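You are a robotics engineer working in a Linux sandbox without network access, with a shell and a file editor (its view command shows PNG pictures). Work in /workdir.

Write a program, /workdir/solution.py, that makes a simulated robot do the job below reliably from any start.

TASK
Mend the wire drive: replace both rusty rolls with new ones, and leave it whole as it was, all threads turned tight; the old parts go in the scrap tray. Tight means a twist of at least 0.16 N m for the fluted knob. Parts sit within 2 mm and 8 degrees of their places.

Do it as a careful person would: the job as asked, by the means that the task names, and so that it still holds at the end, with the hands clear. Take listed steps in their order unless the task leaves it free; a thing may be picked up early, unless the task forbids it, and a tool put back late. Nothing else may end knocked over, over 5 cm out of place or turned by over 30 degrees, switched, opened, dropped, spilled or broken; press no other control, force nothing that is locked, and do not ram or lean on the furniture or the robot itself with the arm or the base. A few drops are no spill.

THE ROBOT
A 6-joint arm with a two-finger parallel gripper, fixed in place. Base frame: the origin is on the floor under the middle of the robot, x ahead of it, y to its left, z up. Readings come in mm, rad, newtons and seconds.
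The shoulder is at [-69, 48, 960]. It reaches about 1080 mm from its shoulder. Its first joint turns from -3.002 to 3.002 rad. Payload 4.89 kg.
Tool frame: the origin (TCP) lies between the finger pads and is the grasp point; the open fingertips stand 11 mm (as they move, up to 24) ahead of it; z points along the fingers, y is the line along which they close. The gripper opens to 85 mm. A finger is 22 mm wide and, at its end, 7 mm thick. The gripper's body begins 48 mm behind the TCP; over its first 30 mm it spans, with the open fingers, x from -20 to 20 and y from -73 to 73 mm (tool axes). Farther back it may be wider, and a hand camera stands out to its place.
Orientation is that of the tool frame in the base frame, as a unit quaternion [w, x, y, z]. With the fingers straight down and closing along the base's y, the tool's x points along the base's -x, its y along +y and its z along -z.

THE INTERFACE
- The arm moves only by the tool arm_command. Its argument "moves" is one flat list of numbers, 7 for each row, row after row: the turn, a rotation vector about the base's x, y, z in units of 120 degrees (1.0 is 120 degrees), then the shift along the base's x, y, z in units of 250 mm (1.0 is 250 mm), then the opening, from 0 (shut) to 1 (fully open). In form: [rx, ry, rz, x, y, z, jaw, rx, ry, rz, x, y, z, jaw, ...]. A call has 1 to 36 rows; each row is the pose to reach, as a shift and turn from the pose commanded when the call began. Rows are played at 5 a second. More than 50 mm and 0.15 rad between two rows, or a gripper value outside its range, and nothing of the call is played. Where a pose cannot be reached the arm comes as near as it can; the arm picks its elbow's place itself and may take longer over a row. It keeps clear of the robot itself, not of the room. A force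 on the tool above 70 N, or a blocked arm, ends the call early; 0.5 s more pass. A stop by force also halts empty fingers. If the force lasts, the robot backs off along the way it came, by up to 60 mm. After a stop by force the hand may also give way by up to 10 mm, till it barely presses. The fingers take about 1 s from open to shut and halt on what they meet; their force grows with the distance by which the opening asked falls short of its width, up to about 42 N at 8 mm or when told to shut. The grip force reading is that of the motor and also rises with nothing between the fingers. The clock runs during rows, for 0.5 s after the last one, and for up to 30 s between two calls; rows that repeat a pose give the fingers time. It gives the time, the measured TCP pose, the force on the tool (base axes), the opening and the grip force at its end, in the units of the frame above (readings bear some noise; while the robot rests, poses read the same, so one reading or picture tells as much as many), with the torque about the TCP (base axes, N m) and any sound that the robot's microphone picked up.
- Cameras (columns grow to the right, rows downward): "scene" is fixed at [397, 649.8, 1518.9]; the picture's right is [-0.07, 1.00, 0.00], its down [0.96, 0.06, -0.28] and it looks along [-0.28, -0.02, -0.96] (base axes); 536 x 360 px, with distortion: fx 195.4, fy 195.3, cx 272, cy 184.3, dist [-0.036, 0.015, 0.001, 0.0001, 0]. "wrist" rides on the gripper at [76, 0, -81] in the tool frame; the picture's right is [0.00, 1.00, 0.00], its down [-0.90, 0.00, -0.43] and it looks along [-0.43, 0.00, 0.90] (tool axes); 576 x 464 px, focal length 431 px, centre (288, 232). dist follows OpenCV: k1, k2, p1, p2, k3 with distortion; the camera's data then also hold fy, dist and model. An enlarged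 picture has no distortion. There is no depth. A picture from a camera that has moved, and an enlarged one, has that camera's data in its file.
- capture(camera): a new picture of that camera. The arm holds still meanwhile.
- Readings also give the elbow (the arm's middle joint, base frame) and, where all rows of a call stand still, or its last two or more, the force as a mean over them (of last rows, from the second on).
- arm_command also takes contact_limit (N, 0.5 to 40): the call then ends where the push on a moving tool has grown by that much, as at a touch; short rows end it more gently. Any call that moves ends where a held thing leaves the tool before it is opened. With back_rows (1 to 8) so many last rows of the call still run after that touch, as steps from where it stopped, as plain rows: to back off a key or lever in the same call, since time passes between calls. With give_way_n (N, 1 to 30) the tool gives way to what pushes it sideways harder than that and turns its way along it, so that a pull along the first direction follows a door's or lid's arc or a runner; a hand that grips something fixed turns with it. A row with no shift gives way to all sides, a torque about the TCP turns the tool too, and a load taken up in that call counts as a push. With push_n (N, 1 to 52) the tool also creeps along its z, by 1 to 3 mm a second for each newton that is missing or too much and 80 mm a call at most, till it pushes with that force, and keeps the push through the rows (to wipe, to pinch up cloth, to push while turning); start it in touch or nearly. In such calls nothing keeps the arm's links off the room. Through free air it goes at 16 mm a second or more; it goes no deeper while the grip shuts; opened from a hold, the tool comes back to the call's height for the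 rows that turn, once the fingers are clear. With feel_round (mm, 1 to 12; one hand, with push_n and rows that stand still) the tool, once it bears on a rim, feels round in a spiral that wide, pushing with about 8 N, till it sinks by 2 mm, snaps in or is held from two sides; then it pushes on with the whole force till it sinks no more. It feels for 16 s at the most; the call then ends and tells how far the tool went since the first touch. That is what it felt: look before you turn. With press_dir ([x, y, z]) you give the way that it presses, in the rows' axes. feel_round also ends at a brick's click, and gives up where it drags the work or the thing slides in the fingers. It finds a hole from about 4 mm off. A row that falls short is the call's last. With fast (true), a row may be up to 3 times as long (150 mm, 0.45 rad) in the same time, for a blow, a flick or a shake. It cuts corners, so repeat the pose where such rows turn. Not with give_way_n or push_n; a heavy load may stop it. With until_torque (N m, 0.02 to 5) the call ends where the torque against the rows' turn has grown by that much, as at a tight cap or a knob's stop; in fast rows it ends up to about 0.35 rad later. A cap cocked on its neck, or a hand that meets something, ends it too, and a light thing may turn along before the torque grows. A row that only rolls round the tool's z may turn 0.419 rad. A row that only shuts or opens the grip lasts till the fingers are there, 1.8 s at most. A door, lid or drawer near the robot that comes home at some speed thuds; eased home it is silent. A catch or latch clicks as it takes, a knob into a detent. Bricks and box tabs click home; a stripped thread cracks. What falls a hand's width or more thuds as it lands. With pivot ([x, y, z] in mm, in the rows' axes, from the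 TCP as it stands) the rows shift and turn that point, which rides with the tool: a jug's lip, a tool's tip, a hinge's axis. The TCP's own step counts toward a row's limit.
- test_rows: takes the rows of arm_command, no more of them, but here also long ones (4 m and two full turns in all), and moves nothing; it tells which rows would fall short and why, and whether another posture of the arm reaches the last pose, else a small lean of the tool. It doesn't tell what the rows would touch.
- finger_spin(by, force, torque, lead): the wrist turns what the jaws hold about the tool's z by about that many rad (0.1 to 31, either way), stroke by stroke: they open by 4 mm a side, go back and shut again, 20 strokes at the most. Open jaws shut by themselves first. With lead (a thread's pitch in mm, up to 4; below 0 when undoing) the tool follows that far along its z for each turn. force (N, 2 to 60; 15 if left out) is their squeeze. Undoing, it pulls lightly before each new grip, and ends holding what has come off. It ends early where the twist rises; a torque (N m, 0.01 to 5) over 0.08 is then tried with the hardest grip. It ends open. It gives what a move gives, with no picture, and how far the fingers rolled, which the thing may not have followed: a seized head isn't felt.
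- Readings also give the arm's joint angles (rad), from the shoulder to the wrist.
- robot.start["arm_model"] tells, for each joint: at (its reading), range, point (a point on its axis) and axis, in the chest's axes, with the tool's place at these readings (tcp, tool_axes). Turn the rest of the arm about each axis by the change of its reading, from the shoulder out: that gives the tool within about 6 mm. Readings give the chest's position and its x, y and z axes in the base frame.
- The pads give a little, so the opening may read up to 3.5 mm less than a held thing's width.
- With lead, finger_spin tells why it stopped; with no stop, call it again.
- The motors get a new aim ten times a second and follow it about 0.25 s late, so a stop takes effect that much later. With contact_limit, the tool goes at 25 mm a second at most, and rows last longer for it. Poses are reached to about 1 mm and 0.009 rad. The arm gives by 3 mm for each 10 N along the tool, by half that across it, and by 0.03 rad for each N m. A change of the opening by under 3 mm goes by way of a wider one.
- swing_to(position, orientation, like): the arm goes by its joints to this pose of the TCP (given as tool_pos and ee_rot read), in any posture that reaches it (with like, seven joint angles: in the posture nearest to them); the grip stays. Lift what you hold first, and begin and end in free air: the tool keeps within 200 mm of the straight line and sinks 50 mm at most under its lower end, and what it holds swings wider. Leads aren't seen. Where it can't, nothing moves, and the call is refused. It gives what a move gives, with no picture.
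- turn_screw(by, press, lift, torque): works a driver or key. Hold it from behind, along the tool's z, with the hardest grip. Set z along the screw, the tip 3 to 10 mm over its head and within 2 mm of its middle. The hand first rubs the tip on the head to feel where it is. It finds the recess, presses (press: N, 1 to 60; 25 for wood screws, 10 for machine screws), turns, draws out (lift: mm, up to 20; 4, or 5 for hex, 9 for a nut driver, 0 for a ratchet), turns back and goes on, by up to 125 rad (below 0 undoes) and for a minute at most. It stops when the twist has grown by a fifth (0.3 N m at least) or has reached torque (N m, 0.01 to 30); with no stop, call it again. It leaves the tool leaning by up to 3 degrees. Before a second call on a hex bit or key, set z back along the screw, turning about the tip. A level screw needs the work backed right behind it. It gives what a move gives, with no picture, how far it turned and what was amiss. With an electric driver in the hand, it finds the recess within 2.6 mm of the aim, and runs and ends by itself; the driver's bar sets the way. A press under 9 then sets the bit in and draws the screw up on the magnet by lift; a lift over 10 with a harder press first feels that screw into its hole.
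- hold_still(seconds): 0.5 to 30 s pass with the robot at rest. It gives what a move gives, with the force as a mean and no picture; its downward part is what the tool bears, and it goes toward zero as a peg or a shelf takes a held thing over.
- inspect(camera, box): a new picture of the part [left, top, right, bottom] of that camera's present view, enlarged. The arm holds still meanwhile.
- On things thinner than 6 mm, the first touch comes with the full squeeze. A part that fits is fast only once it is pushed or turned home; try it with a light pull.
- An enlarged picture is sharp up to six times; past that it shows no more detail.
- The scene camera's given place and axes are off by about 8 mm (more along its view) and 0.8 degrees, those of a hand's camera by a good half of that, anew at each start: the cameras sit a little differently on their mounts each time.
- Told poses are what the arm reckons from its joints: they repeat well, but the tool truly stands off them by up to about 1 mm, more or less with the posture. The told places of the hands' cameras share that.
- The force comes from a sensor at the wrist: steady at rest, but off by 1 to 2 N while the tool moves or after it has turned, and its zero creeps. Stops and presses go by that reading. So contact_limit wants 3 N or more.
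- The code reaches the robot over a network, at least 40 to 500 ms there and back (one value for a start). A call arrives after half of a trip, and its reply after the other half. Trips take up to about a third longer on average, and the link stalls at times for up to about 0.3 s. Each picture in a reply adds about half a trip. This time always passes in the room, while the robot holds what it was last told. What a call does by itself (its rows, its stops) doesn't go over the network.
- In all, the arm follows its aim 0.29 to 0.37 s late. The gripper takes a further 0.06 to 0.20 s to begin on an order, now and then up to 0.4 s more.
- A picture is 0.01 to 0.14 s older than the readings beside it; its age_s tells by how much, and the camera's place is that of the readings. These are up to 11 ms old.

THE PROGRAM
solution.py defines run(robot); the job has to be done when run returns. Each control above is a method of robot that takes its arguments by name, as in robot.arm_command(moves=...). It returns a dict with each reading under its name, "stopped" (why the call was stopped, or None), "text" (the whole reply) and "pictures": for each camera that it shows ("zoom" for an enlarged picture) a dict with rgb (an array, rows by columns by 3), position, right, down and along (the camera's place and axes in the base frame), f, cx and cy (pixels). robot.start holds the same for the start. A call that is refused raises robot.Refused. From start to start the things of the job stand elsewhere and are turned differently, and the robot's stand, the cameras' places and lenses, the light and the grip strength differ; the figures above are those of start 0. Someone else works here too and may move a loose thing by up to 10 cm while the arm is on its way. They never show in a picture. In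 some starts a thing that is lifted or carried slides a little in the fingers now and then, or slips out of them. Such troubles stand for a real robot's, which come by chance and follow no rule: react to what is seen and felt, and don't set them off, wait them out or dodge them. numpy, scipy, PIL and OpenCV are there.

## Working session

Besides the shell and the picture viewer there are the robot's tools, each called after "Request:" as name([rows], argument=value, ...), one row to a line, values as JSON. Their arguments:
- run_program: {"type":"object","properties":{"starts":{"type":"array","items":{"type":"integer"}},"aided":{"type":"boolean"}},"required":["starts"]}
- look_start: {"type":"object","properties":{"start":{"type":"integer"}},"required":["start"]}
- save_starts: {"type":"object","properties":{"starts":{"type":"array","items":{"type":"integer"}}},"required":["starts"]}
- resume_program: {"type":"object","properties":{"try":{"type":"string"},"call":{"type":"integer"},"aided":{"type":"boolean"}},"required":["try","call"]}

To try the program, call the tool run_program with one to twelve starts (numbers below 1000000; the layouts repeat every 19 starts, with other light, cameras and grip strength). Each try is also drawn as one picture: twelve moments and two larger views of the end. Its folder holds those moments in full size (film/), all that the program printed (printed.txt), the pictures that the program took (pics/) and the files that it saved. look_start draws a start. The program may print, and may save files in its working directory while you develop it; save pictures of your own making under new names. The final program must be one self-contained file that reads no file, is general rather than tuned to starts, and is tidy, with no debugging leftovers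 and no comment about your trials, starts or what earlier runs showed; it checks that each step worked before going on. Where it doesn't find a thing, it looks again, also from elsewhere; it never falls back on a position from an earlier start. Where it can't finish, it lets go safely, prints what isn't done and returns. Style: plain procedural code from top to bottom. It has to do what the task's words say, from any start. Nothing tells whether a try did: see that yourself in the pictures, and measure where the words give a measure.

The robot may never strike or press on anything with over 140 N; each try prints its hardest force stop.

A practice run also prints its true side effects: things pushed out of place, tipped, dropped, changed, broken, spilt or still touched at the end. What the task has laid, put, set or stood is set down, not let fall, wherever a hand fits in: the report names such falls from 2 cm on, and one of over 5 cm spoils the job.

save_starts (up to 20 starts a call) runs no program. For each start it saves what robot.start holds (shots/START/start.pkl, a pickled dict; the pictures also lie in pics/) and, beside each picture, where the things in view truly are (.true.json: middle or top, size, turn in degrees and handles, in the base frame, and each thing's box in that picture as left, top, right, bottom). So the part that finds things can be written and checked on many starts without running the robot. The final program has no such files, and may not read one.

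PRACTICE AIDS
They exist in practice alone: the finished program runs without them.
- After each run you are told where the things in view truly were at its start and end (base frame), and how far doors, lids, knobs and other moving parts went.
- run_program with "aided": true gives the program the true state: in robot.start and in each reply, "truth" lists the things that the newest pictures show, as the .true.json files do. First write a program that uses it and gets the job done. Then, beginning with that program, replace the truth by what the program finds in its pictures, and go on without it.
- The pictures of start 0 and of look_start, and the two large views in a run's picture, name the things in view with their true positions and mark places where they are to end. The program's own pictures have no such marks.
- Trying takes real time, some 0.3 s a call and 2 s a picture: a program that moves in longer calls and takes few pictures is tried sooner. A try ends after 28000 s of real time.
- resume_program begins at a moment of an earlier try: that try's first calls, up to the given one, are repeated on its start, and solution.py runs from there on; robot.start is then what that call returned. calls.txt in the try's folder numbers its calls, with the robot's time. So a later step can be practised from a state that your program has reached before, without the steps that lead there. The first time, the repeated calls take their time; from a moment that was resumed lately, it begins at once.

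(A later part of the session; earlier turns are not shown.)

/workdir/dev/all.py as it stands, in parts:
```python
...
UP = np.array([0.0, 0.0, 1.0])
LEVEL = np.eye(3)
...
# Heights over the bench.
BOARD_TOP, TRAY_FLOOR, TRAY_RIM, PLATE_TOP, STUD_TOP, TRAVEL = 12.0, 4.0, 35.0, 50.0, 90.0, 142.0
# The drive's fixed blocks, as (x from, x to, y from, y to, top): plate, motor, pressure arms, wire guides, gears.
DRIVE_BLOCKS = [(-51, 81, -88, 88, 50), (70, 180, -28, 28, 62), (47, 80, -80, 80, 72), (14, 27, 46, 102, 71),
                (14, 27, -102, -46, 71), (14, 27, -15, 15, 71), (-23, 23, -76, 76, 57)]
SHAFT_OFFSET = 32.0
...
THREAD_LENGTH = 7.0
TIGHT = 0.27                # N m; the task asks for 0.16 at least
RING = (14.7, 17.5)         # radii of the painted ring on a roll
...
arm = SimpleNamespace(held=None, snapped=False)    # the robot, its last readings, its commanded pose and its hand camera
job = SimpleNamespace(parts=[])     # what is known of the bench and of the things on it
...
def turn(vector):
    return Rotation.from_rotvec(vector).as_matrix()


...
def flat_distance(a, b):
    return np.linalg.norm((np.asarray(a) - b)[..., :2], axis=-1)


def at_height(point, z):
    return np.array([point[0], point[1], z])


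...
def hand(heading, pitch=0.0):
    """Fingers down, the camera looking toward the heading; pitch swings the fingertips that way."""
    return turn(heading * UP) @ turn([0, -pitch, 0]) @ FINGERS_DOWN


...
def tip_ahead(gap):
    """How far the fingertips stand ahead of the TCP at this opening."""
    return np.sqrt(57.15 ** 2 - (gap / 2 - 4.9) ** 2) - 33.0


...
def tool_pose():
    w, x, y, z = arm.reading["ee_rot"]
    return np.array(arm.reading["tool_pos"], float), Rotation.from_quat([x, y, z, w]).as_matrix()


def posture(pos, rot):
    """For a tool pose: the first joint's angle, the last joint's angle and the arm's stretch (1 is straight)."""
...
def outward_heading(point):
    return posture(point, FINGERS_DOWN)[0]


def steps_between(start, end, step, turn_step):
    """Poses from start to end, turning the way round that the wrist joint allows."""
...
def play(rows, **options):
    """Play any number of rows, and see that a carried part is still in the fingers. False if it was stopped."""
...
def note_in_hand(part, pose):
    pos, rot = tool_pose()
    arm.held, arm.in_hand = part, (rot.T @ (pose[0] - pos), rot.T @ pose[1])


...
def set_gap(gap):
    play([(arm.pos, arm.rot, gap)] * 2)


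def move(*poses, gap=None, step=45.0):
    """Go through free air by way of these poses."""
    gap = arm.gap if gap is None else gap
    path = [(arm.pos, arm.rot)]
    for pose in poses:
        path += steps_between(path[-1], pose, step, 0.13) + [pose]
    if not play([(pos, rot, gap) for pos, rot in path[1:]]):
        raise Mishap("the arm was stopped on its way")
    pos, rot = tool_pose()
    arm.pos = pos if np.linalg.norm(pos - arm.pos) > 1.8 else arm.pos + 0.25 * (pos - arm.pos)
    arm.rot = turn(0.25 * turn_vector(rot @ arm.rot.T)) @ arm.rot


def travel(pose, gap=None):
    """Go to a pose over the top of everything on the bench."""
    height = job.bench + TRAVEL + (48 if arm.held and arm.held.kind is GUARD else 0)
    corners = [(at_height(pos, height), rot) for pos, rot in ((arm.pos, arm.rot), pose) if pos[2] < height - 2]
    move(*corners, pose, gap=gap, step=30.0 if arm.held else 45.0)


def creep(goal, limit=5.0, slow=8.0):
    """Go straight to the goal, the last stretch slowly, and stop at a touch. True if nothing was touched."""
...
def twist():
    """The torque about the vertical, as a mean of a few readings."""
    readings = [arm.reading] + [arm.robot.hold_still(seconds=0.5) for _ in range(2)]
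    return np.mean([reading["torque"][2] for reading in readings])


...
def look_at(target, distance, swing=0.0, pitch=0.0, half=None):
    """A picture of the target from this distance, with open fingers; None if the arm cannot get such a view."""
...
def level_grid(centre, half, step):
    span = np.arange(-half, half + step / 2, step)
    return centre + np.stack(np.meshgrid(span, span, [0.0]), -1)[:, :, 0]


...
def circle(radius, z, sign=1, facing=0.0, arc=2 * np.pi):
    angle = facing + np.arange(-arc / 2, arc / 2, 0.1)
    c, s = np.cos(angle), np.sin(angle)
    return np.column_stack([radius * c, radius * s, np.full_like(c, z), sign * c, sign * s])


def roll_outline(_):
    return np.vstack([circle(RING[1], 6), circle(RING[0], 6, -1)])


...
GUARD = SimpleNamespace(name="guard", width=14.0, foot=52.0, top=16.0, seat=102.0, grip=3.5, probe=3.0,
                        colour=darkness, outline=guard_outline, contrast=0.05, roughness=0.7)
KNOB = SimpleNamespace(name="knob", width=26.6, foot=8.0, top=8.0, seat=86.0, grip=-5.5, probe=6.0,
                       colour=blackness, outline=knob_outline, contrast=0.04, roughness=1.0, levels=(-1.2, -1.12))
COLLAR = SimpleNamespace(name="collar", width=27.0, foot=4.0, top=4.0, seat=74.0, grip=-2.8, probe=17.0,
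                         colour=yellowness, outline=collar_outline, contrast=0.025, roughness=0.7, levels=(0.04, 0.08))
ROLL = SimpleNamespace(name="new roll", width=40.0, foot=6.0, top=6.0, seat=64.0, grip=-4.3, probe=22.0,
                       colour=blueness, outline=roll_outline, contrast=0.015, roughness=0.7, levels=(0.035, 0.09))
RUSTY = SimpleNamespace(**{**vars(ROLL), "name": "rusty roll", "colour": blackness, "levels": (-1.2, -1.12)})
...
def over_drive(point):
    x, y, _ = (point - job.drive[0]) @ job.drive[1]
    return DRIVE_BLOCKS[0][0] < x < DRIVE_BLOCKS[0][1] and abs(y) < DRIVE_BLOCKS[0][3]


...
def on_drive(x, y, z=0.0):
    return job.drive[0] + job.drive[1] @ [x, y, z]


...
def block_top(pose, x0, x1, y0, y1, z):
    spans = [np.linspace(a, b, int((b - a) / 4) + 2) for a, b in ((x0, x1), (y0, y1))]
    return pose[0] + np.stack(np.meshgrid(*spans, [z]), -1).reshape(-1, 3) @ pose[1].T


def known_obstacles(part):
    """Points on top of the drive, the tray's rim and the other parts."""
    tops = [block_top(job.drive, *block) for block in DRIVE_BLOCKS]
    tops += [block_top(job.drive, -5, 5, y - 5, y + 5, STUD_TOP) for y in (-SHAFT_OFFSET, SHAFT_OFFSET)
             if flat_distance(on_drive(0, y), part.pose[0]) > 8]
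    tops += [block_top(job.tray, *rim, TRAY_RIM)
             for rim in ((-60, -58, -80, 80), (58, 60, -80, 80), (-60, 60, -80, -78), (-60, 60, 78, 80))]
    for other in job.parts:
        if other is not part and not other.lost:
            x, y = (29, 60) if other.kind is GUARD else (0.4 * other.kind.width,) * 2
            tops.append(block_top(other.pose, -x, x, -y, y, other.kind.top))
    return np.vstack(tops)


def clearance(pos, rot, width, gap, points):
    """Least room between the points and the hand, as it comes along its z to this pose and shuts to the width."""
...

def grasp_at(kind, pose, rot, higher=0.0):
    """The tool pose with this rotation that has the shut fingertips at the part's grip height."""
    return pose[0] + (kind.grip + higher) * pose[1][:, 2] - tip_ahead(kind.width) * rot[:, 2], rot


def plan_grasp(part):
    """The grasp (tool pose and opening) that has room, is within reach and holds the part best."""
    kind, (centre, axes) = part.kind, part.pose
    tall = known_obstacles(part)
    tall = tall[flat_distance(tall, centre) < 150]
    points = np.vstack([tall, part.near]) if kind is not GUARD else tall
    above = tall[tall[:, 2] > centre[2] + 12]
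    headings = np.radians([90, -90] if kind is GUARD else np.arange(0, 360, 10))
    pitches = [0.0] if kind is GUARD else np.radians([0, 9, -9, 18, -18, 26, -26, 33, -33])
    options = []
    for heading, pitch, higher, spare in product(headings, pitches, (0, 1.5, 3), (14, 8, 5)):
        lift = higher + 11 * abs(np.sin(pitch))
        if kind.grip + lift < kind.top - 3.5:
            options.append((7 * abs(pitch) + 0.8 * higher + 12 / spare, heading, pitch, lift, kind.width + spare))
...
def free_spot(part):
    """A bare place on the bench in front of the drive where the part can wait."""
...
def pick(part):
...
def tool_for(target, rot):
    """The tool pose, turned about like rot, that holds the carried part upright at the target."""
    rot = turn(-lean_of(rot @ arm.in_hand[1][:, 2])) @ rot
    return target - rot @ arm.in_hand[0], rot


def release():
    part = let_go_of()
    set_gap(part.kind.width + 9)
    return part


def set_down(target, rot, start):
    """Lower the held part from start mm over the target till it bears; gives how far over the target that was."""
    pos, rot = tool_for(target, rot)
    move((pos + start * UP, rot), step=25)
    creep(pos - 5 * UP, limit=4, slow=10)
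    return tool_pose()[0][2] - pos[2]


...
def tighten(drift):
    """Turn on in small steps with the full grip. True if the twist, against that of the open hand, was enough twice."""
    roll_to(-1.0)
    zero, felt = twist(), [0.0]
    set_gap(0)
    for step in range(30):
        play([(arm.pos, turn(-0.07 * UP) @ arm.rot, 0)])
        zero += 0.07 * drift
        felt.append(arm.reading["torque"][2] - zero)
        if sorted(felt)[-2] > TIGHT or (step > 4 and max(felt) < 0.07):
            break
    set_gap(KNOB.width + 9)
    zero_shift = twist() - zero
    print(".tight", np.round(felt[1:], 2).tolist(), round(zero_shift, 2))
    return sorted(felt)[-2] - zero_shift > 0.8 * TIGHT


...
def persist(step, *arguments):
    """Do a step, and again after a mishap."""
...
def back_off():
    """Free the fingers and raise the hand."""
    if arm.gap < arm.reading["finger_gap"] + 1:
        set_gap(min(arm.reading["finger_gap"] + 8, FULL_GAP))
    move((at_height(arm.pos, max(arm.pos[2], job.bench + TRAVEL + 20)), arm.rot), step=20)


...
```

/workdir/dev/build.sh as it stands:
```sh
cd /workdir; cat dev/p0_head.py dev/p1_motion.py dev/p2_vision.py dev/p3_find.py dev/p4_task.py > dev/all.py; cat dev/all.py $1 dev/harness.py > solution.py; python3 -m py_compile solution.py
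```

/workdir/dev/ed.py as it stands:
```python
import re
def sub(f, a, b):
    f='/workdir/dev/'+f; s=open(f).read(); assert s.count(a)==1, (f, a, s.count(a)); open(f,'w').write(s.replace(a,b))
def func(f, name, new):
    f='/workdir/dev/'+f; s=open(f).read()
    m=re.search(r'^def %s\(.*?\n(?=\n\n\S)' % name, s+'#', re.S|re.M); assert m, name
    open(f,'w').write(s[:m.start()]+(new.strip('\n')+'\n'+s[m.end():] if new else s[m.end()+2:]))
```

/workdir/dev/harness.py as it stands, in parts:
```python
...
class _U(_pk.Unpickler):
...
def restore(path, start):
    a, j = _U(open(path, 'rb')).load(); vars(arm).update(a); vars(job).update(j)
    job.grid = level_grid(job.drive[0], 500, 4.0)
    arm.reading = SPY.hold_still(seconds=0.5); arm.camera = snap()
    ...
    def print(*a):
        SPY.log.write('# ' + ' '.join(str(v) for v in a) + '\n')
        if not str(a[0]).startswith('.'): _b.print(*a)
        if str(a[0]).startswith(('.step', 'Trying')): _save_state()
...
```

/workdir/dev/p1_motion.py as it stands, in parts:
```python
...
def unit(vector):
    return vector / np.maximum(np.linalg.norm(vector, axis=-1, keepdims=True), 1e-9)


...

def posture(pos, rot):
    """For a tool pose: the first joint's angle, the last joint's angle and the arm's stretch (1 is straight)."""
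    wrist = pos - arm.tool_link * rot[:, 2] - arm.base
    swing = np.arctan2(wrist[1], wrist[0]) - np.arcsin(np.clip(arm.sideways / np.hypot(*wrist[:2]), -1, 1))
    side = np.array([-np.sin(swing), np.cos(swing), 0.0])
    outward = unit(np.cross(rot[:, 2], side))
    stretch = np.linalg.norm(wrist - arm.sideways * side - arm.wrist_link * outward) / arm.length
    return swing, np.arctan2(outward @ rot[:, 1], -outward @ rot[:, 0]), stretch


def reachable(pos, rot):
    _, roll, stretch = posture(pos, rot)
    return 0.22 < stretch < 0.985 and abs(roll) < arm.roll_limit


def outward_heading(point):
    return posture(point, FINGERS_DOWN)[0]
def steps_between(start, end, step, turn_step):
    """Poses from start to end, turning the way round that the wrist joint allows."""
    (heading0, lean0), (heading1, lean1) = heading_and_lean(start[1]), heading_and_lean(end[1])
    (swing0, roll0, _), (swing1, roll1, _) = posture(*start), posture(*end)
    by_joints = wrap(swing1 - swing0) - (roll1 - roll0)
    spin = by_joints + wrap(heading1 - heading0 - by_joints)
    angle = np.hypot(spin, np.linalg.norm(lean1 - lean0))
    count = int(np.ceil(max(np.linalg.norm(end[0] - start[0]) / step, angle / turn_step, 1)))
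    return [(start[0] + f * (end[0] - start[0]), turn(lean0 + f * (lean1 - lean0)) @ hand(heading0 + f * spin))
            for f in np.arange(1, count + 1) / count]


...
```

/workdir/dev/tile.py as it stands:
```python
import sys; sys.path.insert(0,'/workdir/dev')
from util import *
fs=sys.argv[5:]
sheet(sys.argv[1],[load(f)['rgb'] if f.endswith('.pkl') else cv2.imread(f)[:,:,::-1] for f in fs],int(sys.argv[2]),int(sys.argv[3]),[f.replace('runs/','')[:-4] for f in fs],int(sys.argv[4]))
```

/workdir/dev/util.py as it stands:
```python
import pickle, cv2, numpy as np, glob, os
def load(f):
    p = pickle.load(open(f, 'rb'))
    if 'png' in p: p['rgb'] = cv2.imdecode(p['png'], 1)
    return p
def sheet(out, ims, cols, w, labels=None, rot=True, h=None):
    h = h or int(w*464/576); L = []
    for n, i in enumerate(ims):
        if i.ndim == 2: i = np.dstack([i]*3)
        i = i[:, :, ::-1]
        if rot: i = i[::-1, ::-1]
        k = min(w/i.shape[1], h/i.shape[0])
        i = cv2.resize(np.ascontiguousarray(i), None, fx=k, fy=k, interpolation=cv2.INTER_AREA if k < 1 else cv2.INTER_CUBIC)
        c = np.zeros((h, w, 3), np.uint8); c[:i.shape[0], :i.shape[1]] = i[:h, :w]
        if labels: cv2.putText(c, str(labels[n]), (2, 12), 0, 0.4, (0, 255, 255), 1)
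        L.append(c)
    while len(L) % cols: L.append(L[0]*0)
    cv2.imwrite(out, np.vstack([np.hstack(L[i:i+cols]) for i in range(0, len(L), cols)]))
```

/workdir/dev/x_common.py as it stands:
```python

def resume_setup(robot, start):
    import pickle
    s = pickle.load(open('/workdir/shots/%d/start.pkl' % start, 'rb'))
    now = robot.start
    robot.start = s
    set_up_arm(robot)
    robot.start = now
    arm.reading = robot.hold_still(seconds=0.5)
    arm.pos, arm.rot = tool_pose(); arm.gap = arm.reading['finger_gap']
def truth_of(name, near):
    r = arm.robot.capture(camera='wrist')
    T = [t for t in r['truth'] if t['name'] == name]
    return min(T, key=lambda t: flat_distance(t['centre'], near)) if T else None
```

```bash
cd /workdir; cat > dev/summ.py <<'E'
import sys,re,numpy as np
for d in sys.argv[2:]:
    L=[l[3:].rstrip() for l in open(d+'/log.txt') if l.startswith('# .') and re.search(sys.argv[1],l)]
    print(d.split('start')[-1],'|'.join(re.sub(r'np.float64|array|new |, False',r'',l.split(' ',1)[-1]) for l in L).replace(', ',' '))
E
python3 dev/summ.py '\.tight' runs/015_start* | sed 's/0\././g' | cut -c1-260; python3 dev/summ.py '\.short|unseen' runs/015_start*; python3 dev/summ.py '\.felt' runs/015_start* | sed 's/[a-z]* //g'
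```

```text
0 [.21 .22 .29 .24 .48] .01|[.23 .31 .37] -.0
1 [.26 .26 .24 .18 .15 .19 .35 .43] .0|[.31 .35] -.0
10 [.26 .31 .38] -.01|[.2 .22 .29 .34] -.0
11 [.03 .02 .02 .02 .04 .03] .01|[.28 .3] .0|[.24 .33 .34] .0
12 [.3 .45] -.01|[.15 .23 .33 .39] -.01
14 
18 [.28 .35] -.0|[.16 .3 .32] .01
2 [.29 .31] -.0|[.19 .19 .24 .27 .29 .4] .01
3 [.19 .18 .24 .31 .35] .01|[.24 .22 .2 .16 .31 .35] .0
5 [.11 .28 .29] -.0|[.32 .37] .0
7 [.24 .26 .33 .41] -.0|[.29 .35] -.02
8 [.33 .41] .0|[.21 .23 .3 .38] -.01
0 roll 0.92 False|roll 0.84 False|collar 0.52 False|collar 0.54 False|knob 1.18 False|knob 1.19 False|guard -0.23 True
1 roll 0.98 False|roll 0.97 False|collar 0.53 False|collar 0.82 False|knob 1.32 False|knob 1.44 False|guard -0.13 True
10 roll 17.04 False|roll felt 2.24 False|roll 17.53 False|roll felt 3.83 False|roll 18.24 False|roll felt 10.04 False|roll 5.77 False|roll felt 0.97 False|roll 18.01 False|roll felt 0.51 False|collar 5.05 False|collar felt 0.25 False|collar 4.47 False|collar felt -0.03 False|knob 1.11 False|knob 1.29 False|guard 0.8 True
11 roll 0.72 False|roll 16.7 False|roll felt -0.0 False|collar 0.5 False|collar 5.97 False|collar felt -0.03 False|knob 2.13 False|knob felt 0.43 False|knob 1.3 False|guard 0.3 True
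12 roll 0.44 False|roll 0.53 False|collar -0.06 False|collar 0.52 False|knob 0.93 False|knob 1.39 False|guard -0.51 True
14 
18 roll 0.71 False|roll 0.54 False|collar 0.34 False|collar 0.66 False|knob 1.14 False|knob 1.01 False|guard 0.04 True
2 roll 0.66 False|roll 0.71 False|collar 0.73 False|collar 0.51 False|knob 1.31 False|knob 1.28 False|guard 0.01 True
3 roll 0.69 False|roll 1.31 False|collar 0.89 False|collar 1.18 False|knob 1.84 False|knob felt 1.04 False|knob 1.18 False|guard -0.13 True
5 roll 0.76 False|roll 16.78 False|roll felt -0.32 False|collar 0.32 False|collar 0.22 False|knob 1.27 False|knob 1.17 False|guard -0.11 True
7 roll 1.05 False|roll 0.96 False|collar 1.48 False|collar 0.28 False|knob 1.44 False|knob 1.37 False|guard 0.11 True
8 roll 0.13 False|roll 0.27 False|collar 0.03 False|collar 4.44 False|collar felt -0.06 False|knob 0.99 False|knob 1.21 False|guard -0.16 True
00.42|0.23|-0.07|0.01|-0.09|-0.17|-0.07|0.0
10.75|-0.17|-0.27|-0.39|-0.19|-0.37|-0.47|0.0
100.11|0.13|0.33|0.01|0.21|-0.07|0.13|0.5
110.07|-0.27|-0.07|-0.39|-0.19|-0.17|-0.37|-0.1
120.38|-0.27|-0.17|-0.29|0.01|-0.37|-0.47|0.0
140.01
180.76|-0.17|-0.27|0.11|0.01|-0.17|-0.17|0.1
20.9|-0.27|-0.17|-0.29|-0.29|-0.37|-0.47|0.1
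31.15|0.03|0.13|0.21|0.01|-0.07|0.03|0.2
50.32|-0.17|-0.17|-0.19|0.01|-0.47|-0.27|-0.1
70.47|-0.27|-0.17|-0.29|-0.09|-0.37|-0.27|0.1
80.71|0.03|0.03|0.01|-0.19|-0.07|-0.17|-0.1
```

```bash
cd /workdir; grep -n 'step' runs/015_start2/log.txt | head -20 | tr '\n' ';'; ls runs/015_start2/state*; cat dev/x_common.py > dev/e9.py; cat >> dev/e9.py <<'E'
def run(robot):
    import glob
    fs = sorted(glob.glob('/workdir/runs/015_start2/state*.pk'))
    restore(fs[1] if robot.start['t'] < 200 else fs[-1], 2)
    for knob in [p for p in job.parts if p.kind is KNOB]:
        pos, rot = grasp_at(KNOB, knob.home, job.work)
        travel((pos + 20 * UP, rot), KNOB.width + 10)
        creep(pos, slow=0)
        zero = twist(); set_gap(0)
        L = [(truth_of('fluted knob', arm.pos)['yaw'], 0)]
        for i in range(14):
            play([(arm.pos, turn((0.03 if i < 6 else 0.07)*UP) @ arm.rot, 0)])
            L.append((truth_of('fluted knob', arm.pos)['yaw'], round(float(arm.reading['torque'][2] - zero), 2)))
        print(L)
        set_gap(36)
E
bash dev/build.sh dev/e9.py
```

```text
23:# .step take the guard off 32.4;37:# .step take a knob off 53.0;84:# .step take a knob off 154.6;131:# .step take a collar off 255.8;146:# .step take a collar off 275.1;161:# .step scrap a rusty roll 294.5;181:# .step scrap a rusty roll 320.1;201:# .step fit a new roll 346.8;227:# .step fit a new roll 382.0;267:# .step put a collar back 431.3;288:# .step put a collar back 456.6;309:# .step screw a knob tight 482.6;403:# .step screw a knob tight 630.2;494:# .step put the guard back 776.2;runs/015_start2/state019.pk
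runs/015_start2/state030.pk
runs/015_start2/state074.pk
runs/015_start2/state118.pk
runs/015_start2/state130.pk
runs/015_start2/state142.pk
runs/015_start2/state157.pk
runs/015_start2/state172.pk
runs/015_start2/state191.pk
runs/015_start2/state197.pk
runs/015_start2/state220.pk
runs/015_start2/state235.pk
runs/015_start2/state250.pk
runs/015_start2/state329.pk
runs/015_start2/state406.pk
```

Request:
resume_program(try="runs/015_start2", call=30, aided=true)

```text
start 2: the program ran to its end; ended at 114 s after 72 calls; force stops 0; side effects: none; picture: runs/017_start2/film.png
truly, at the start (base frame, mm): new roll middle [641.0, 608.0, 758.0], turned 167.0 degrees; new roll middle [564.0, 627.0, 758.0], turned 141.0 degrees; roll guard middle [585.0, 320.0, 824.0], turned -90.0 degrees; rusty roll middle [585.0, 288.0, 804.0], turned -90.0 degrees; roll scrap top [590.0, 90.0, 744.0], turned -90.0 degrees
truly, at the end (base frame, mm): new roll middle [641.0, 608.0, 758.0], turned 167.0 degrees; brass collar middle [585.0, 352.0, 814.0], turned -90.0 degrees; new roll middle [564.0, 627.0, 758.0], turned 141.0 degrees; brass collar middle [585.0, 288.0, 814.0], turned -90.0 degrees; fluted knob middle [585.0, 352.0, 826.0], turned -48.0 degrees; fluted knob middle [585.0, 288.0, 826.0], turned -48.0 degrees; roll guard middle [405.0, 140.0, 774.0], turned -90.0 degrees; rusty roll middle [585.0, 352.0, 804.0], turned -90.0 degrees; rusty roll middle [585.0, 288.0, 804.0], turned -90.0 degrees; roll scrap top [590.0, 90.0, 744.0], turned -90.0 degrees; green roll board middle [656.0, 541.0, 752.0], turned -84.0 degrees; scrap tray middle [590.0, 90.0, 757.0], turned -90.0 degrees; leaflet middle [934.0, 348.0, 873.0], turned -84.0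 degrees
[(-90.0, 0), (-89.0, -0.16), (-87.0, -0.16), (-85.0, -0.14), (-84.0, -0.12), (-82.0, -0.1), (-81.0, -0.08), (-76.0, -0.08), (-73.0, -0.05), (-68.0, -0.05), (-65.0, -0.03), (-60.0, -0.03), (-56.0, -0.04), (-52.0, -0.05), (-48.0, -0.04)]
[(-90.0, 0), (-89.0, -0.15), (-87.0, -0.13), (-85.0, -0.13), (-84.0, -0.12), (-82.0, -0.1), (-80.0, -0.1), (-76.0, -0.09), (-72.0, -0.06), (-68.0, -0.06), (-64.0, -0.04), (-60.0, -0.06), (-56.0, -0.06), (-52.0, -0.06), (-48.0, -0.04)]
real 81 s, cpu 1 s
```

Request:
resume_program(try="runs/015_start2", call=406, aided=true)

```text
start 2: the program ran to its end; ended at 840 s after 72 calls; force stops 0; side effects: none; picture: runs/018_start2/film.png
truly, at the start (base frame, mm): new roll middle [641.0, 608.0, 758.0], turned 167.0 degrees; new roll middle [564.0, 627.0, 758.0], turned 141.0 degrees; roll guard middle [585.0, 320.0, 824.0], turned -90.0 degrees; rusty roll middle [585.0, 288.0, 804.0], turned -90.0 degrees; roll scrap top [590.0, 90.0, 744.0], turned -90.0 degrees
truly, at the end (base frame, mm): new roll middle [585.0, 288.0, 804.0], turned -143.0 degrees; brass collar middle [585.0, 352.0, 814.0], turned -89.0 degrees; new roll middle [585.0, 352.0, 804.0], turned 144.0 degrees; brass collar middle [585.0, 288.0, 814.0], turned -88.0 degrees; fluted knob middle [585.0, 352.0, 826.0], turned -43.0 degrees; fluted knob middle [585.0, 288.0, 826.0], turned -25.0 degrees; roll guard middle [405.0, 140.0, 774.0], turned -90.0 degrees; rusty roll middle [614.0, 105.0, 750.0], turned -180.0 degrees; rusty roll middle [570.0, 76.0, 750.0], turned 175.0 degrees; roll scrap top [590.0, 90.0, 744.0], turned -90.0 degrees; green roll board middle [656.0, 541.0, 752.0], turned -84.0 degrees; scrap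 tray middle [590.0, 90.0, 757.0], turned -90.0 degrees; leaflet middle [934.0, 348.0, 873.0], turned -84.0 degrees
[(-68.0, 0), (-67.0, -0.3), (-65.0, -0.23), (-63.0, -0.21), (-61.0, -0.18), (-60.0, -0.15), (-58.0, -0.21), (-54.0, -0.13), (-50.0, -0.14), (-46.0, -0.12), (-42.0, -0.11), (-37.0, -0.07), (-34.0, -0.06), (-29.0, -0.06), (-25.0, -0.07)]
[(-85.0, 0), (-84.0, -0.26), (-82.0, -0.16), (-80.0, -0.15), (-79.0, -0.22), (-77.0, -0.12), (-75.0, -0.16), (-71.0, -0.17), (-67.0, -0.09), (-63.0, -0.11), (-59.0, -0.11), (-55.0, -0.09), (-51.0, -0.08), (-47.0, -0.05), (-43.0, -0.07)]
real 90 s, cpu 1 s
```

```bash
cd /workdir; cp dev/all.py dev/v1_all.py; python3 - <<'E'
import sys; sys.path.insert(0,'dev')
from ed import *
sub('p0_head.py','TIGHT = 0.27 ','TIGHT = 0.32 ')
sub('p0_head.py','BOARD_TOP, TRAY_FLOOR, TRAY_RIM, PLATE_TOP, STUD_TOP, TRAVEL = 12.0, 4.0, 35.0, 50.0, 90.0, 142.0','BOARD_TOP, PEG_TOP, TRAY_FLOOR, TRAY_RIM, PLATE_TOP, STUD_TOP, TRAVEL = 12.0, 25.0, 4.0, 35.0, 50.0, 90.0, 142.0')
sub('p4_task.py','> 0.8 * TIGHT','> 0.75 * TIGHT')
sub('p1_motion.py','''        path += steps_between(path[-1], pose, step, 0.13) + [pose]
''','''        path += steps_between(path[-1], pose, step, 0.13)
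''')
sub('p1_motion.py','for pos, rot in path[1:]]','for pos, rot in path[1:] + path[-1:]]')
func('p1_motion.py','travel','''
def travel(pose, gap=None):
    """Go to a pose over the top of everything on the bench."""
    height = job.bench + TRAVEL
    corners = [(at_height(pos, height), rot) for pos, rot in ((arm.pos, arm.rot), pose) if pos[2] < height - 2]
    move(*[corner for corner in corners for _ in range(2)], pose, gap=gap)
''')
sub('p2_vision.py','''colour=darkness, outline=guard_outline, contrast=0.05, roughness=0.7)''','''colour=darkness, outline=guard_outline, contrast=0.05, roughness=0.7,
                        body=np.array(list(product((-29, 29), (-60, 60), (-52, 0))), float))''')
sub('p2_vision.py','''roughness=1.0, levels=(-1.2, -1.12))''','''roughness=1.0, levels=(-1.2, -1.12),
                       body=lathe((13.2, -8), (13.2, 4.3), (9, 6.6), (4, 7.8)))''')
sub('p2_vision.py','''levels=(0.04, 0.08))''','''levels=(0.04, 0.08),
                         body=lathe((13.5, -4), (13.5, 4)))''')
sub('p2_vision.py','''levels=(0.035, 0.09))''','''levels=(0.035, 0.09),
                       body=lathe((20, -6), (20, 6)))''')
sub('p2_vision.py','''def roll_outline(_):''','''def lathe(*profile):
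    """Points round a turned body with this profile of (radius, z)."""
    return np.vstack([circle(radius, z)[::2, :3] for radius, z in profile])


def roll_outline(_):''')
func('p3_find.py','known_obstacles','''
def body_of(part):
    return part.pose[0] + part.kind.body @ part.pose[1].T


def beside(points, body):
    """How far each point lies outside the patch of bench that a body covers."""
    directions = circle(1, 0)[::3, :3].T
    return (points @ directions - (body @ directions).max(0)).max(-1)


def known_obstacles(part):
    """Points on top of the drive, the tray's rim and the other parts."""
    tops = [block_top(job.drive, *block) for block in DRIVE_BLOCKS]
    tops += [block_top(job.drive, -5, 5, y - 5, y + 5, STUD_TOP) for y in (-SHAFT_OFFSET, SHAFT_OFFSET)]
    tops += [block_top(job.tray, *rim, TRAY_RIM)
             for rim in ((-60, -58, -80, 80), (58, 60, -80, 80), (-60, 60, -80, -78), (-60, 60, 78, 80))]
    for other in job.parts:
        if other is not part and not other.lost:
            body = body_of(other)
            grid = level_grid(at_height(body.mean(0), body[:, 2].max() + 8 * (other.kind is GUARD)), 72, 4.0)
            tops.append(grid[beside(grid, body) < 1])
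    return np.vstack(tops)
''')
sub('p3_find.py','''    tall = tall[flat_distance(tall, centre) < 150]
''','''    tall = tall[(12 < flat_distance(tall, centre)) & (flat_distance(tall, centre) < 150)]
''')
sub('p3_find.py','''def grasp_at(''','''def least_height(pos, rot, tops):
    """The lowest tool height at this place at which the hand and the part in it clear the points."""
    kind, tops = arm.held.kind, tops[flat_distance(tops, pos) < 250]
    body = (arm.in_hand[0] + kind.body @ arm.in_hand[1].T) @ rot.T
    z = tops[beside(tops, pos + body) < 8, 2].max(initial=job.bench + BOARD_TOP) + 8 - body[:, 2].min()
    while clearance(at_height(pos, z - 4), rot, kind.width, kind.width, tops) < 5:
        z += 4
    return z


def carry(goal):
    """Take the held part to a tool pose, on and off the drive by its front, and no higher than the way demands."""
    corners = [(arm.pos, arm.rot), goal]
    if over_drive(arm.pos) != over_drive(goal[0]):
        pos, rot = corners[int(over_drive(goal[0]))]
        corners.insert(1, (on_drive(-110, (pos - job.drive[0]) @ job.drive[1][:, 1], pos[2] - job.bench), rot))
    path = corners[:1] + [pose for leg in zip(corners, corners[1:]) for pose in steps_between(*leg, 12, 0.12)]
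    tops = np.vstack([known_obstacles(arm.held), job.grid[::2, ::2][~job.bare[::2, ::2]] + PEG_TOP * UP])
    need = ndimage.maximum_filter1d([arm.pos[2]] + [least_height(*pose, tops) for pose in path] + [goal[0][2]], 3)[1:-1]
    heights = np.minimum(np.maximum.accumulate(need), np.maximum.accumulate(need[::-1])[::-1])
    path = [(at_height(pos, z), rot) for (pos, rot), z in zip(path, heights)]
    move(path[0], *path, path[-1], goal, step=14)


def grasp_at(''')
E
cat dev/x_common.py > dev/e10.py; cat >> dev/e10.py <<'E'
NAMES = {'guard':'roll guard','knob':'fluted knob','collar':'brass collar','new roll':'new roll','rusty roll':'rusty roll'}
def run(robot):
    restore('/workdir/runs/015_start2/state142.pk', 2)
    spot = on_drive(-170, 210)
    def views(part):
        look_at(spot, 380, pitch=-0.25)
        t = truth_of(NAMES[part.kind.name], spot); print(part.kind.name, t['centre'], t['yaw'], t['tilt'], SPY.n)
        for swing in (0.6, -0.6, 2.0, -2.0): look_at(np.array(t['centre']), 260, swing, half=None if part.kind is GUARD else 75)
        return t
    def lay(part, heading, pitch):
        rot = hand(heading, pitch)
        body = (arm.in_hand[0] + part.kind.body @ arm.in_hand[1].T) @ rot.T
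        pos = at_height(spot - body.mean(0), job.bench - body[:, 2].min())
        travel((pos + 25*UP, rot)); robot.capture(camera='scene')
        creep(pos - 5*UP, limit=4); print('  laid', (tool_pose()[0] - pos).round(1), posture(pos, rot), arm.reading['joint angles'])
        arm.held = None; set_gap(arm.reading['finger_gap'] + 9)
        move((arm.pos + 50*UP, rot), step=15)
    def grab(part, t, heading, pitch, axes, point=None, width=None):
        c = np.array(t['centre']); rot = hand(heading, pitch); w = width or part.kind.width
        tip = c if point is None else point
        tip = tip + rot[:, 2] * min(5, (tip[2] - job.bench - 1.5 - 11*abs(np.sin(pitch))) / -rot[2, 2])
        pos = tip - tip_ahead(w) * rot[:, 2]
        travel((pos - 30*rot[:, 2], rot), w + 14); creep(pos, slow=0); set_gap(0); print('  grip', arm.reading['finger_gap'])
        part.kind.width = arm.reading['finger_gap']
        note_in_hand(part, (c + (18*axes[:, 2] if part.kind is GUARD else 0), axes))
    for kind in (RUSTY, ROLL, KNOB, COLLAR, GUARD):
      try:
        part = [p for p in job.parts if p.kind is kind][0]
        pick(part); carry(tool_for(spot + (kind.foot + 20)*UP, job.work)); set_down(spot + kind.foot*UP, job.work, 20); release()
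        h = outward_heading(spot) + 2.5; axes = part.pose[1]
        t = views(part)
        if kind is GUARD:
            grab(part, t, np.pi, 0.4, axes, np.array(t['centre']) + 28*UP, 46); lay(part, h, -1.15)
            axes = carried = hand(h, -1.15) @ arm.in_hand[1]; t = views(part)
            grab(part, t, h, 0.3, axes, np.array(t['centre']) + 31*axes[:, 2], 46); lay(part, h, -1.15); views(part)
            break
        for i in range(4 if kind in (KNOB, ROLL) else 2):
            p = 0.3 if i % 2 == 0 else 0.45
            grab(part, t, h, p, axes); lay(part, h, -1.15); t = views(part)
            axes = hand(h, -np.pi/2) @ hand(h).T @ axes
        part.pose = np.array(t['centre']), LEVEL
        grab(part, t, np.pi/2, 0, LEVEL)
        s = free_spot(part) if kind is not RUSTY else job.tray[0] + 4*UP
        carry(tool_for(s + (kind.foot + 45)*UP, job.work)); set_down(s + kind.foot*UP, job.work, 45); release()
      except Mishap as m:
        print(m); back_off()
E
bash dev/build.sh dev/e10.py
```

```text
(no output)
```

Request:
resume_program(try="runs/015_start2", call=142, aided=true)

```text
start 2: the program crashed; ended at 533 s after 105 calls; force stops 0; side effects: none; picture: runs/019_start2/film.png
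truly, at the start (base frame, mm): new roll middle [641.0, 608.0, 758.0], turned 167.0 degrees; new roll middle [564.0, 627.0, 758.0], turned 141.0 degrees; roll guard middle [585.0, 320.0, 824.0], turned -90.0 degrees; rusty roll middle [585.0, 288.0, 804.0], turned -90.0 degrees; roll scrap top [590.0, 90.0, 744.0], turned -90.0 degrees
truly, at the end (base frame, mm): new roll middle [445.0, 481.0, 746.0], turned -136.0 degrees; brass collar middle [390.0, 400.0, 744.0], turned -91.0 degrees; new roll middle [564.0, 627.0, 758.0], turned 141.0 degrees; brass collar middle [469.0, 396.0, 744.0], turned -90.0 degrees; fluted knob middle [365.0, 319.0, 748.0], turned -62.0 degrees; fluted knob middle [445.0, 319.0, 748.0], turned -51.0 degrees; roll guard middle [405.0, 140.0, 774.0], turned -90.0 degrees; rusty roll middle [585.0, 352.0, 804.0], turned -90.0 degrees; rusty roll middle [585.0, 288.0, 804.0], turned -90.0 degrees; roll scrap top [590.0, 90.0, 744.0], turned -90.0 degrees; green roll board middle [656.0, 541.0, 752.0], turned -84.0 degrees
the rusty roll left the fingers
new roll [415.0, 529.0, 746.0] -143.0 0 27
  grip 0.0
  laid [-0.1  0.6 33.2] (np.float64(1.0798394146449892), np.float64(-2.620127678363569), np.float64(0.5708903818754199)) [1.082, 0.962, 0.0, 1.958, 3.841, 2.412, -2.623]
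new roll [445.0, 482.0, 746.0] -136.0 0 48
  grip 0.0
  laid [-0.   0.3 39.2] (np.float64(1.1010948424018738), np.float64(-2.600315712323745), np.float64(0.5674356137902188)) [1.103, 0.958, 0.0, 1.974, 3.836, 2.429, -2.595]
new roll [445.0, 481.0, 746.0] -136.0 0 69
  grip 0.0
  laid [ 0.3  0.5 27.1] (np.float64(1.0959071537334522), np.float64(-2.6052206731357637), np.float64(0.5619957501926504)) [1.096, 0.96, 0.0, 1.974, 3.848, 2.421, -2.613]
new roll [445.0, 481.0, 746.0] -136.0 0 90
  grip 0.0
the arm was stopped on its way
real 123 s, cpu 1 s
Traceback (most recent call last):
  File "solution.py", line 1296, in run
    grab(part, t, h, p, axes); lay(part, h, -1.15); t = views(part)
                               ~~~^^^^^^^^^^^^^^^^
  File "solution.py", line 1271, in lay
    travel((pos + 25*UP, rot)); robot.capture(camera='scene')
    ~~~~~~^^^^^^^^^^^^^^^^^^^^
  File "solution.py", line 214, in travel
    move(*[corner for corner in corners for _ in range(2)], pose, gap=gap)
    ~~~~^^^^^^^^^^^^^^^^^^^^^^^^^^^^^^^^^^^^^^^^^^^^^^^^^^^^^^^^^^^^^^^^^^
  File "solution.py", line 204, in move
    raise Mishap("the arm was stopped on its way")
<run_path>.Mishap: the arm was stopped on its way

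During handling of the above exception, another exception occurred:

Traceback (most recent call last):
  File "solution.py", line 1353, in run
    _run(SPY)
    ~~~~^^^^^
  File "solution.py", line 1303, in run
    print(m); back_off()
              ~~~~~~~~^^
  File "solution.py", line 1176, in back_off
    set_gap(min(arm.reading["finger_gap"] + 8, FULL_GAP))
    ~~~~~~~^^^^^^^^^^^^^^^^^^^^^^^^^^^^^^^^^^^^^^^^^^^^^^
  File "solution.py", line 194, in set_gap
    play([(arm.pos, arm.rot, gap)] * 2)
    ~~~~^^^^^^^^^^^^^^^^^^^^^^^^^^^^^^^
  File "solution.py", line 168, in play
    raise Mishap(f"the {part.kind.name} left the fingers")
<run_path>.Mishap: the new roll left the fingers
```

```bash
cd /workdir; grep -v PIC runs/019_start2/log.txt | sed -n '1,22p;28,38p' | cut -c1-180; tail -6 runs/019_start2/log.txt | cut -c1-200; python3 dev/tile.py pics/a.png 2 640 0 $(grep -E '^[0-9]+ lay PIC' runs/019_start2/log.txt | head -1 | awk '{printf "runs/019_start2/v%03d.pkl ", $1}') runs/019_start2/v027.pkl
```

```text
1 restore t296 [389.2, 400.7, 765.1] h90 l1 F[-0.4, -0.3, -0.1] Tz0.0 g36.0 
3 pick>take_from_drive>travel>move t299 [585.6, 288.1, 838.7] h90 l0 F[0.0, -0.2, 0.0] Tz0.0 g51.9 
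4 pick>take_from_drive>creep t301 [585.3, 288.2, 821.9] h90 l0 F[-0.1, -0.2, -0.1] Tz0.01 g51.9 
5 pick>take_from_drive>set_gap t303 [584.9, 288.2, 822.0] h90 l0 F[0.1, 0.1, -0.1] Tz-0.02 g39.9 
# .hand rusty roll [585.55 288.16 805.31] moved [ 0.03 -0.43 -0.96] [-0. -0. -0.] 0.94
7 pick>take_from_drive>draw_off>creep t306 [584.7, 288.2, 844.4] h90 l0 F[-1.6, 0.1, -0.5] Tz0.04 g7.5 stopped in row 9: the force on the tool changed 
8 pick>take_from_drive>draw_off>creep t307 [584.7, 288.2, 844.4] h90 l0 F[0.0, -0.2, -0.5] Tz-0.08 g7.5 
# the rusty roll left the fingers
9 back_off>set_gap t308 [585.3, 287.8, 844.6] h90 l0 F[-0.1, 0.1, -0.1] Tz-0.02 g15.3 
10 back_off>move t310 [585.2, 287.6, 903.0] h90 l0 F[-0.1, 0.3, -0.2] Tz-0.01 g15.3 
11 pick>take_from_bench>locate>close_look>look_at>travel>move t312 [631.2, 577.6, 906.5] h71 l0 F[0.0, 1.2, 0.4] Tz-0.01 g85.2 
13 pick>take_from_bench>locate>close_look>look_at>travel>move t316 [606.1, 606.9, 909.1] h3 l0 F[1.3, 6.3, 4.4] Tz0.05 g85.2 
# .close new roll [641.1 608.1 758.6] 0.3 1.0
# .plan new roll (np.float64(7.2), array([40.,  0.]), np.float64(0.0), 54.0)
15 pick>take_from_bench>travel>move t319 [641.4, 607.5, 798.5] h40 l0 F[0.4, 3.5, 2.4] Tz0.03 g54.3 
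# .confirm new roll [0.62 0.39 0.  ] 1.0
17 pick>take_from_bench>creep t321 [642.1, 608.3, 776.4] h40 l0 F[0.0, 0.5, 0.1] Tz0.0 g54.3 
18 pick>take_from_bench>set_gap t323 [642.1, 608.3, 776.6] h40 l0 F[-0.1, 0.1, 0.2] Tz0.0 g39.6 
19 pick>take_from_bench>move t325 [642.0, 608.3, 798.6] h40 l0 F[-0.1, -0.1, -1.6] Tz-0.01 g39.6 
20 carry>move t331 [415.0, 529.6, 784.9] h90 l0 F[-0.8, -3.6, -3.7] Tz-0.04 g39.6 
21 set_down>move t332 [415.0, 529.6, 784.9] h90 l0 F[-0.7, -3.4, -3.9] Tz-0.04 g39.6 
22 set_down>creep t334 [414.3, 530.1, 764.6] h90 l0 F[0.0, -0.1, 0.1] Tz0.01 g39.6 stopped in row 9: the force on the tool changed 
30 views>look_at>travel>move t346 [379.7, 523.4, 897.3] h10 l0 F[1.8, 5.7, 4.3] Tz0.06 g84.9 
32 views>look_at>travel>move t352 [448.2, 516.3, 897.2] h158 l0 F[-0.8, -2.6, -1.5] Tz-0.03 g84.9 
34 views>look_at>travel>move t359 [403.2, 562.4, 897.3] h-70 l0 F[2.9, 12.1, 8.7] Tz0.12 g84.9 
36 grab>travel>move t368 [430.1, 530.9, 881.9] h-173 l17 F[1.0, -1.7, 0.0] Tz-0.1 g54.0 
37 grab>travel>move t369 [430.1, 530.7, 795.0] h-173 l17 F[0.9, -1.7, 0.0] Tz-0.08 g54.0 
38 grab>creep t372 [421.3, 530.7, 767.1] h-173 l17 F[0.1, -0.1, 0.3] Tz-0.01 g54.0 stopped in row 8: the force on the tool changed 
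39 grab>set_gap t374 [421.3, 530.7, 767.3] h-173 l17 F[0.0, -0.1, 0.1] Tz-0.02 g0.0 
#   grip 0.0
40 lay>travel>move t378 [393.8, 528.2, 794.6] h-173 l66 F[-6.8, -2.8, -6.1] Tz0.23 g0.0 
42 lay>creep t381 [394.4, 528.8, 803.3] h-173 l66 F[0.1, 0.0, -0.3] Tz-0.01 g0.0 the forearm leant on something, up to 71 N | hardest press of base, trunk or arm so far: 70 N | sto
43 lay>creep t382 [394.4, 528.7, 803.1] h-173 l66 F[0.1, 0.1, 0.0] Tz-0.03 g0.0 hardest press of base, trunk or arm so far: 70 N | stops so far: 1
102 grab>set_gap t525 [460.2, 483.5, 778.5] h-173 l26 F[-0.1, 0.1, -0.2] Tz-0.01 g0.0 hardest press of base, trunk or arm so far: 72 N | stops so far: 3
#   grip 0.0
103 lay>travel>move t530 [381.9, 526.1, 788.8] h-172 l66 F[-7.2, -3.5, -7.4] Tz0.3 g0.0 the forearm leant on something, up to 23 N | hardest press of base, trunk or arm so far: 72 N | stops so far: 4 
104 lay>travel>move t531 [381.9, 526.1, 788.8] h-173 l66 F[-7.2, -3.6, -7.1] Tz0.3 g0.0 hardest press of base, trunk or arm so far: 72 N | stops so far: 4
# the arm was stopped on its way
105 back_off>set_gap t532 [381.9, 526.1, 788.9] h-173 l66 F[-7.3, -3.6, -6.9] Tz0.3 g8.1 hardest press of base, trunk or arm so far: 72 N | stops so far: 4
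```

View /workdir/pics/a.png

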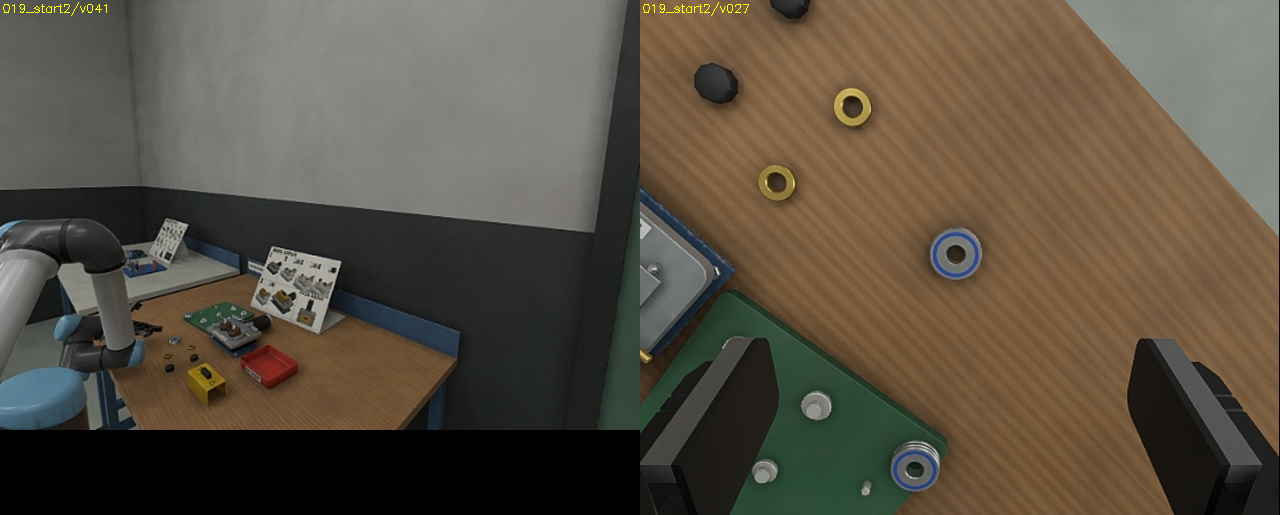

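```bash
cd /workdir; python3 - <<'E'
import sys; sys.path.insert(0,'dev')
from ed import *
func('p1_motion.py','posture','''
def posture(pos, rot):
    """For a tool pose: the first and last joints' angles, the arm's stretch (1 is straight) and its wrist's height."""
    wrist = pos - arm.tool_link * rot[:, 2] - arm.base
    swing = np.arctan2(wrist[1], wrist[0]) - np.arcsin(np.clip(arm.sideways / np.hypot(*wrist[:2]), -1, 1))
    side = np.array([-np.sin(swing), np.cos(swing), 0.0])
    outward = unit(np.cross(rot[:, 2], side))
    forearm_end = wrist - arm.sideways * side - arm.wrist_link * outward
    return (swing, np.arctan2(outward @ rot[:, 1], -outward @ rot[:, 0]),
            np.linalg.norm(forearm_end) / arm.length, arm.base[2] + forearm_end[2])
''')
func('p1_motion.py','reachable','''
def reachable(pos, rot):
    """Whether the arm gets there with its forearm well above all that stands on the bench."""
    _, roll, stretch, height = posture(pos, rot)
    return 0.22 < stretch < 0.985 and abs(roll) < arm.roll_limit and height > job.bench + STUD_TOP + 70
''')
sub('p1_motion.py','(swing0, roll0, _), (swing1, roll1, _)','(swing0, roll0, *_), (swing1, roll1, *_)')
sub('e10.py','h = outward_heading(spot) + 2.5','h = outward_heading(spot)')
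sub('e10.py','w + 14); creep(pos','''w + 14)
        t2 = truth_of(NAMES[part.kind.name], c)
        if t2 is None or flat_distance(t2['centre'], c) > 3:
            look_at(c, 400); t2 = truth_of(NAMES[part.kind.name], c); print('moved', t2)
            return grab(part, t2, heading, pitch, axes, None if point is None else point + t2['centre'] - c, width)
        creep(pos''')
sub('e10.py',"pick(part); carry","persist(pick, part); carry")
sub('e10.py',", posture(pos, rot), arm.reading['joint angles'])",", np.round(posture(pos, rot), 2))")
sub('e10.py',"grab(part, t, np.pi, 0.4","grab(part, t, 0, 0.4")
sub('e10.py',"print(m); back_off()","print(m); arm.held = None; back_off()")
E
bash dev/build.sh dev/e10.py
```

```text
(no output)
```

Request:
resume_program(try="runs/015_start2", call=142, aided=true)

```text
start 2: the program ran to its end; ended at 1235 s after 439 calls; force stops 0; side effects: none; picture: runs/020_start2/film.png
truly, at the start (base frame, mm): new roll middle [641.0, 608.0, 758.0], turned 167.0 degrees; new roll middle [564.0, 627.0, 758.0], turned 141.0 degrees; roll guard middle [585.0, 320.0, 824.0], turned -90.0 degrees; rusty roll middle [585.0, 288.0, 804.0], turned -90.0 degrees; roll scrap top [590.0, 90.0, 744.0], turned -90.0 degrees
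truly, at the end (base frame, mm): new roll middle [482.0, 246.0, 746.0], turned -156.0 degrees; brass collar middle [390.0, 400.0, 744.0], turned -91.0 degrees; new roll middle [564.0, 627.0, 758.0], turned 141.0 degrees; brass collar middle [478.0, 390.0, 744.0], turned 1.0 degrees; fluted knob middle [365.0, 319.0, 748.0], turned -62.0 degrees; fluted knob middle [446.0, 318.0, 748.0], turned 13.0 degrees; roll guard middle [403.0, 559.0, 781.0], turned -48.0 degrees; rusty roll middle [585.0, 352.0, 804.0], turned -90.0 degrees; rusty roll middle [400.0, 559.0, 746.0], turned -2.0 degrees; roll scrap top [590.0, 90.0, 744.0], turned -90.0 degrees; green roll board middle [656.0, 541.0, 752.0], turned -84.0 degrees
rusty roll [414.0, 530.0, 746.0] -90.0 0 16
  grip 38.7
  laid [ 0.4  0.1 -0.3] [ 7.7000e-01 -0.0000e+00  1.0100e+00  9.6026e+02]
rusty roll [419.0, 533.0, 760.0] -46.0 90 37
  grip 38.7
  laid [ 0.2 -0.3  0.1] [ 7.7000e-01 -0.0000e+00  1.0000e+00  9.5028e+02]
rusty roll [416.0, 529.0, 746.0] -1.0 180 58
  grip 39.9
the rusty roll left the fingers
new roll [415.0, 529.0, 758.0] -142.0 0 91
  grip 39.6
  laid [-1.1 -0.5 10.8] [ 7.7000e-01 -0.0000e+00  1.0000e+00  9.5842e+02]
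new roll [417.0, 529.0, 771.0] -155.0 86 112
  grip 40.5
  laid [-0.5  0.1  7.8] [7.7000e-01 0.0000e+00 1.0000e+00 9.5473e+02]
new roll [412.0, 530.0, 758.0] 50.0 180 133
  grip 39.6
  laid [-0.4 -0.3  9.3] [7.7000e-01 0.0000e+00 1.0000e+00 9.6183e+02]
new roll [415.0, 528.0, 771.0] 78.0 111 154
  grip 38.7
  laid [-0.5 -0.8 22.2] [ 7.7000e-01 -0.0000e+00  1.0000e+00  9.5071e+02]
new roll [419.0, 532.0, 758.0] -151.0 0 175
  grip 39.9
Trying again: the knob is no longer where it was.
knob [415.0, 527.0, 760.0] 40.0 0 215
  grip 26.7
  laid [-0.  -0.2 12.4] [ 7.7000e-01 -0.0000e+00  1.0000e+00  9.5192e+02]
knob [417.0, 529.0, 764.0] -133.0 99 236
  grip 26.7
  laid [ 0.1  0.  13.2] [ 7.7000e-01 -0.0000e+00  1.0000e+00  9.4933e+02]
knob [416.0, 530.0, 760.0] -135.0 180 257
  grip 26.7
  laid [ 0.6 -0.1 11.6] [7.7000e-01 0.0000e+00 1.0100e+00 9.5502e+02]
knob [417.0, 529.0, 764.0] -113.0 121 278
  grip 28.5
  laid [ 0.  -0.3 13.8] [7.700e-01 0.000e+00 1.000e+00 9.548e+02]
knob [423.0, 534.0, 760.0] 12.0 0 299
  grip 26.1
collar [415.0, 528.0, 756.0] -90.0 0 329
  grip 26.4
  laid [-0.3 -0.2 12.2] [ 7.7000e-01 -0.0000e+00  1.0100e+00  9.5347e+02]
collar [414.0, 533.0, 763.0] -64.0 72 350
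  grip 26.1
  laid [-1.  -0.8 15.2] [ 7.7000e-01 -0.0000e+00  1.0000e+00  9.4737e+02]
collar [417.0, 531.0, 756.0] 1.0 180 371
  grip 26.7
guard [415.0, 528.0, 774.0] -90.0 0 402
  grip 44.1
  laid [-1.9 -1.8 25.1] [7.7000e-01 0.0000e+00 1.0500e+00 9.6783e+02]
guard [421.0, 534.0, 781.0] -48.0 90 423
  grip 0.0
the arm was stopped on its way
real 646 s, cpu 5 s
```

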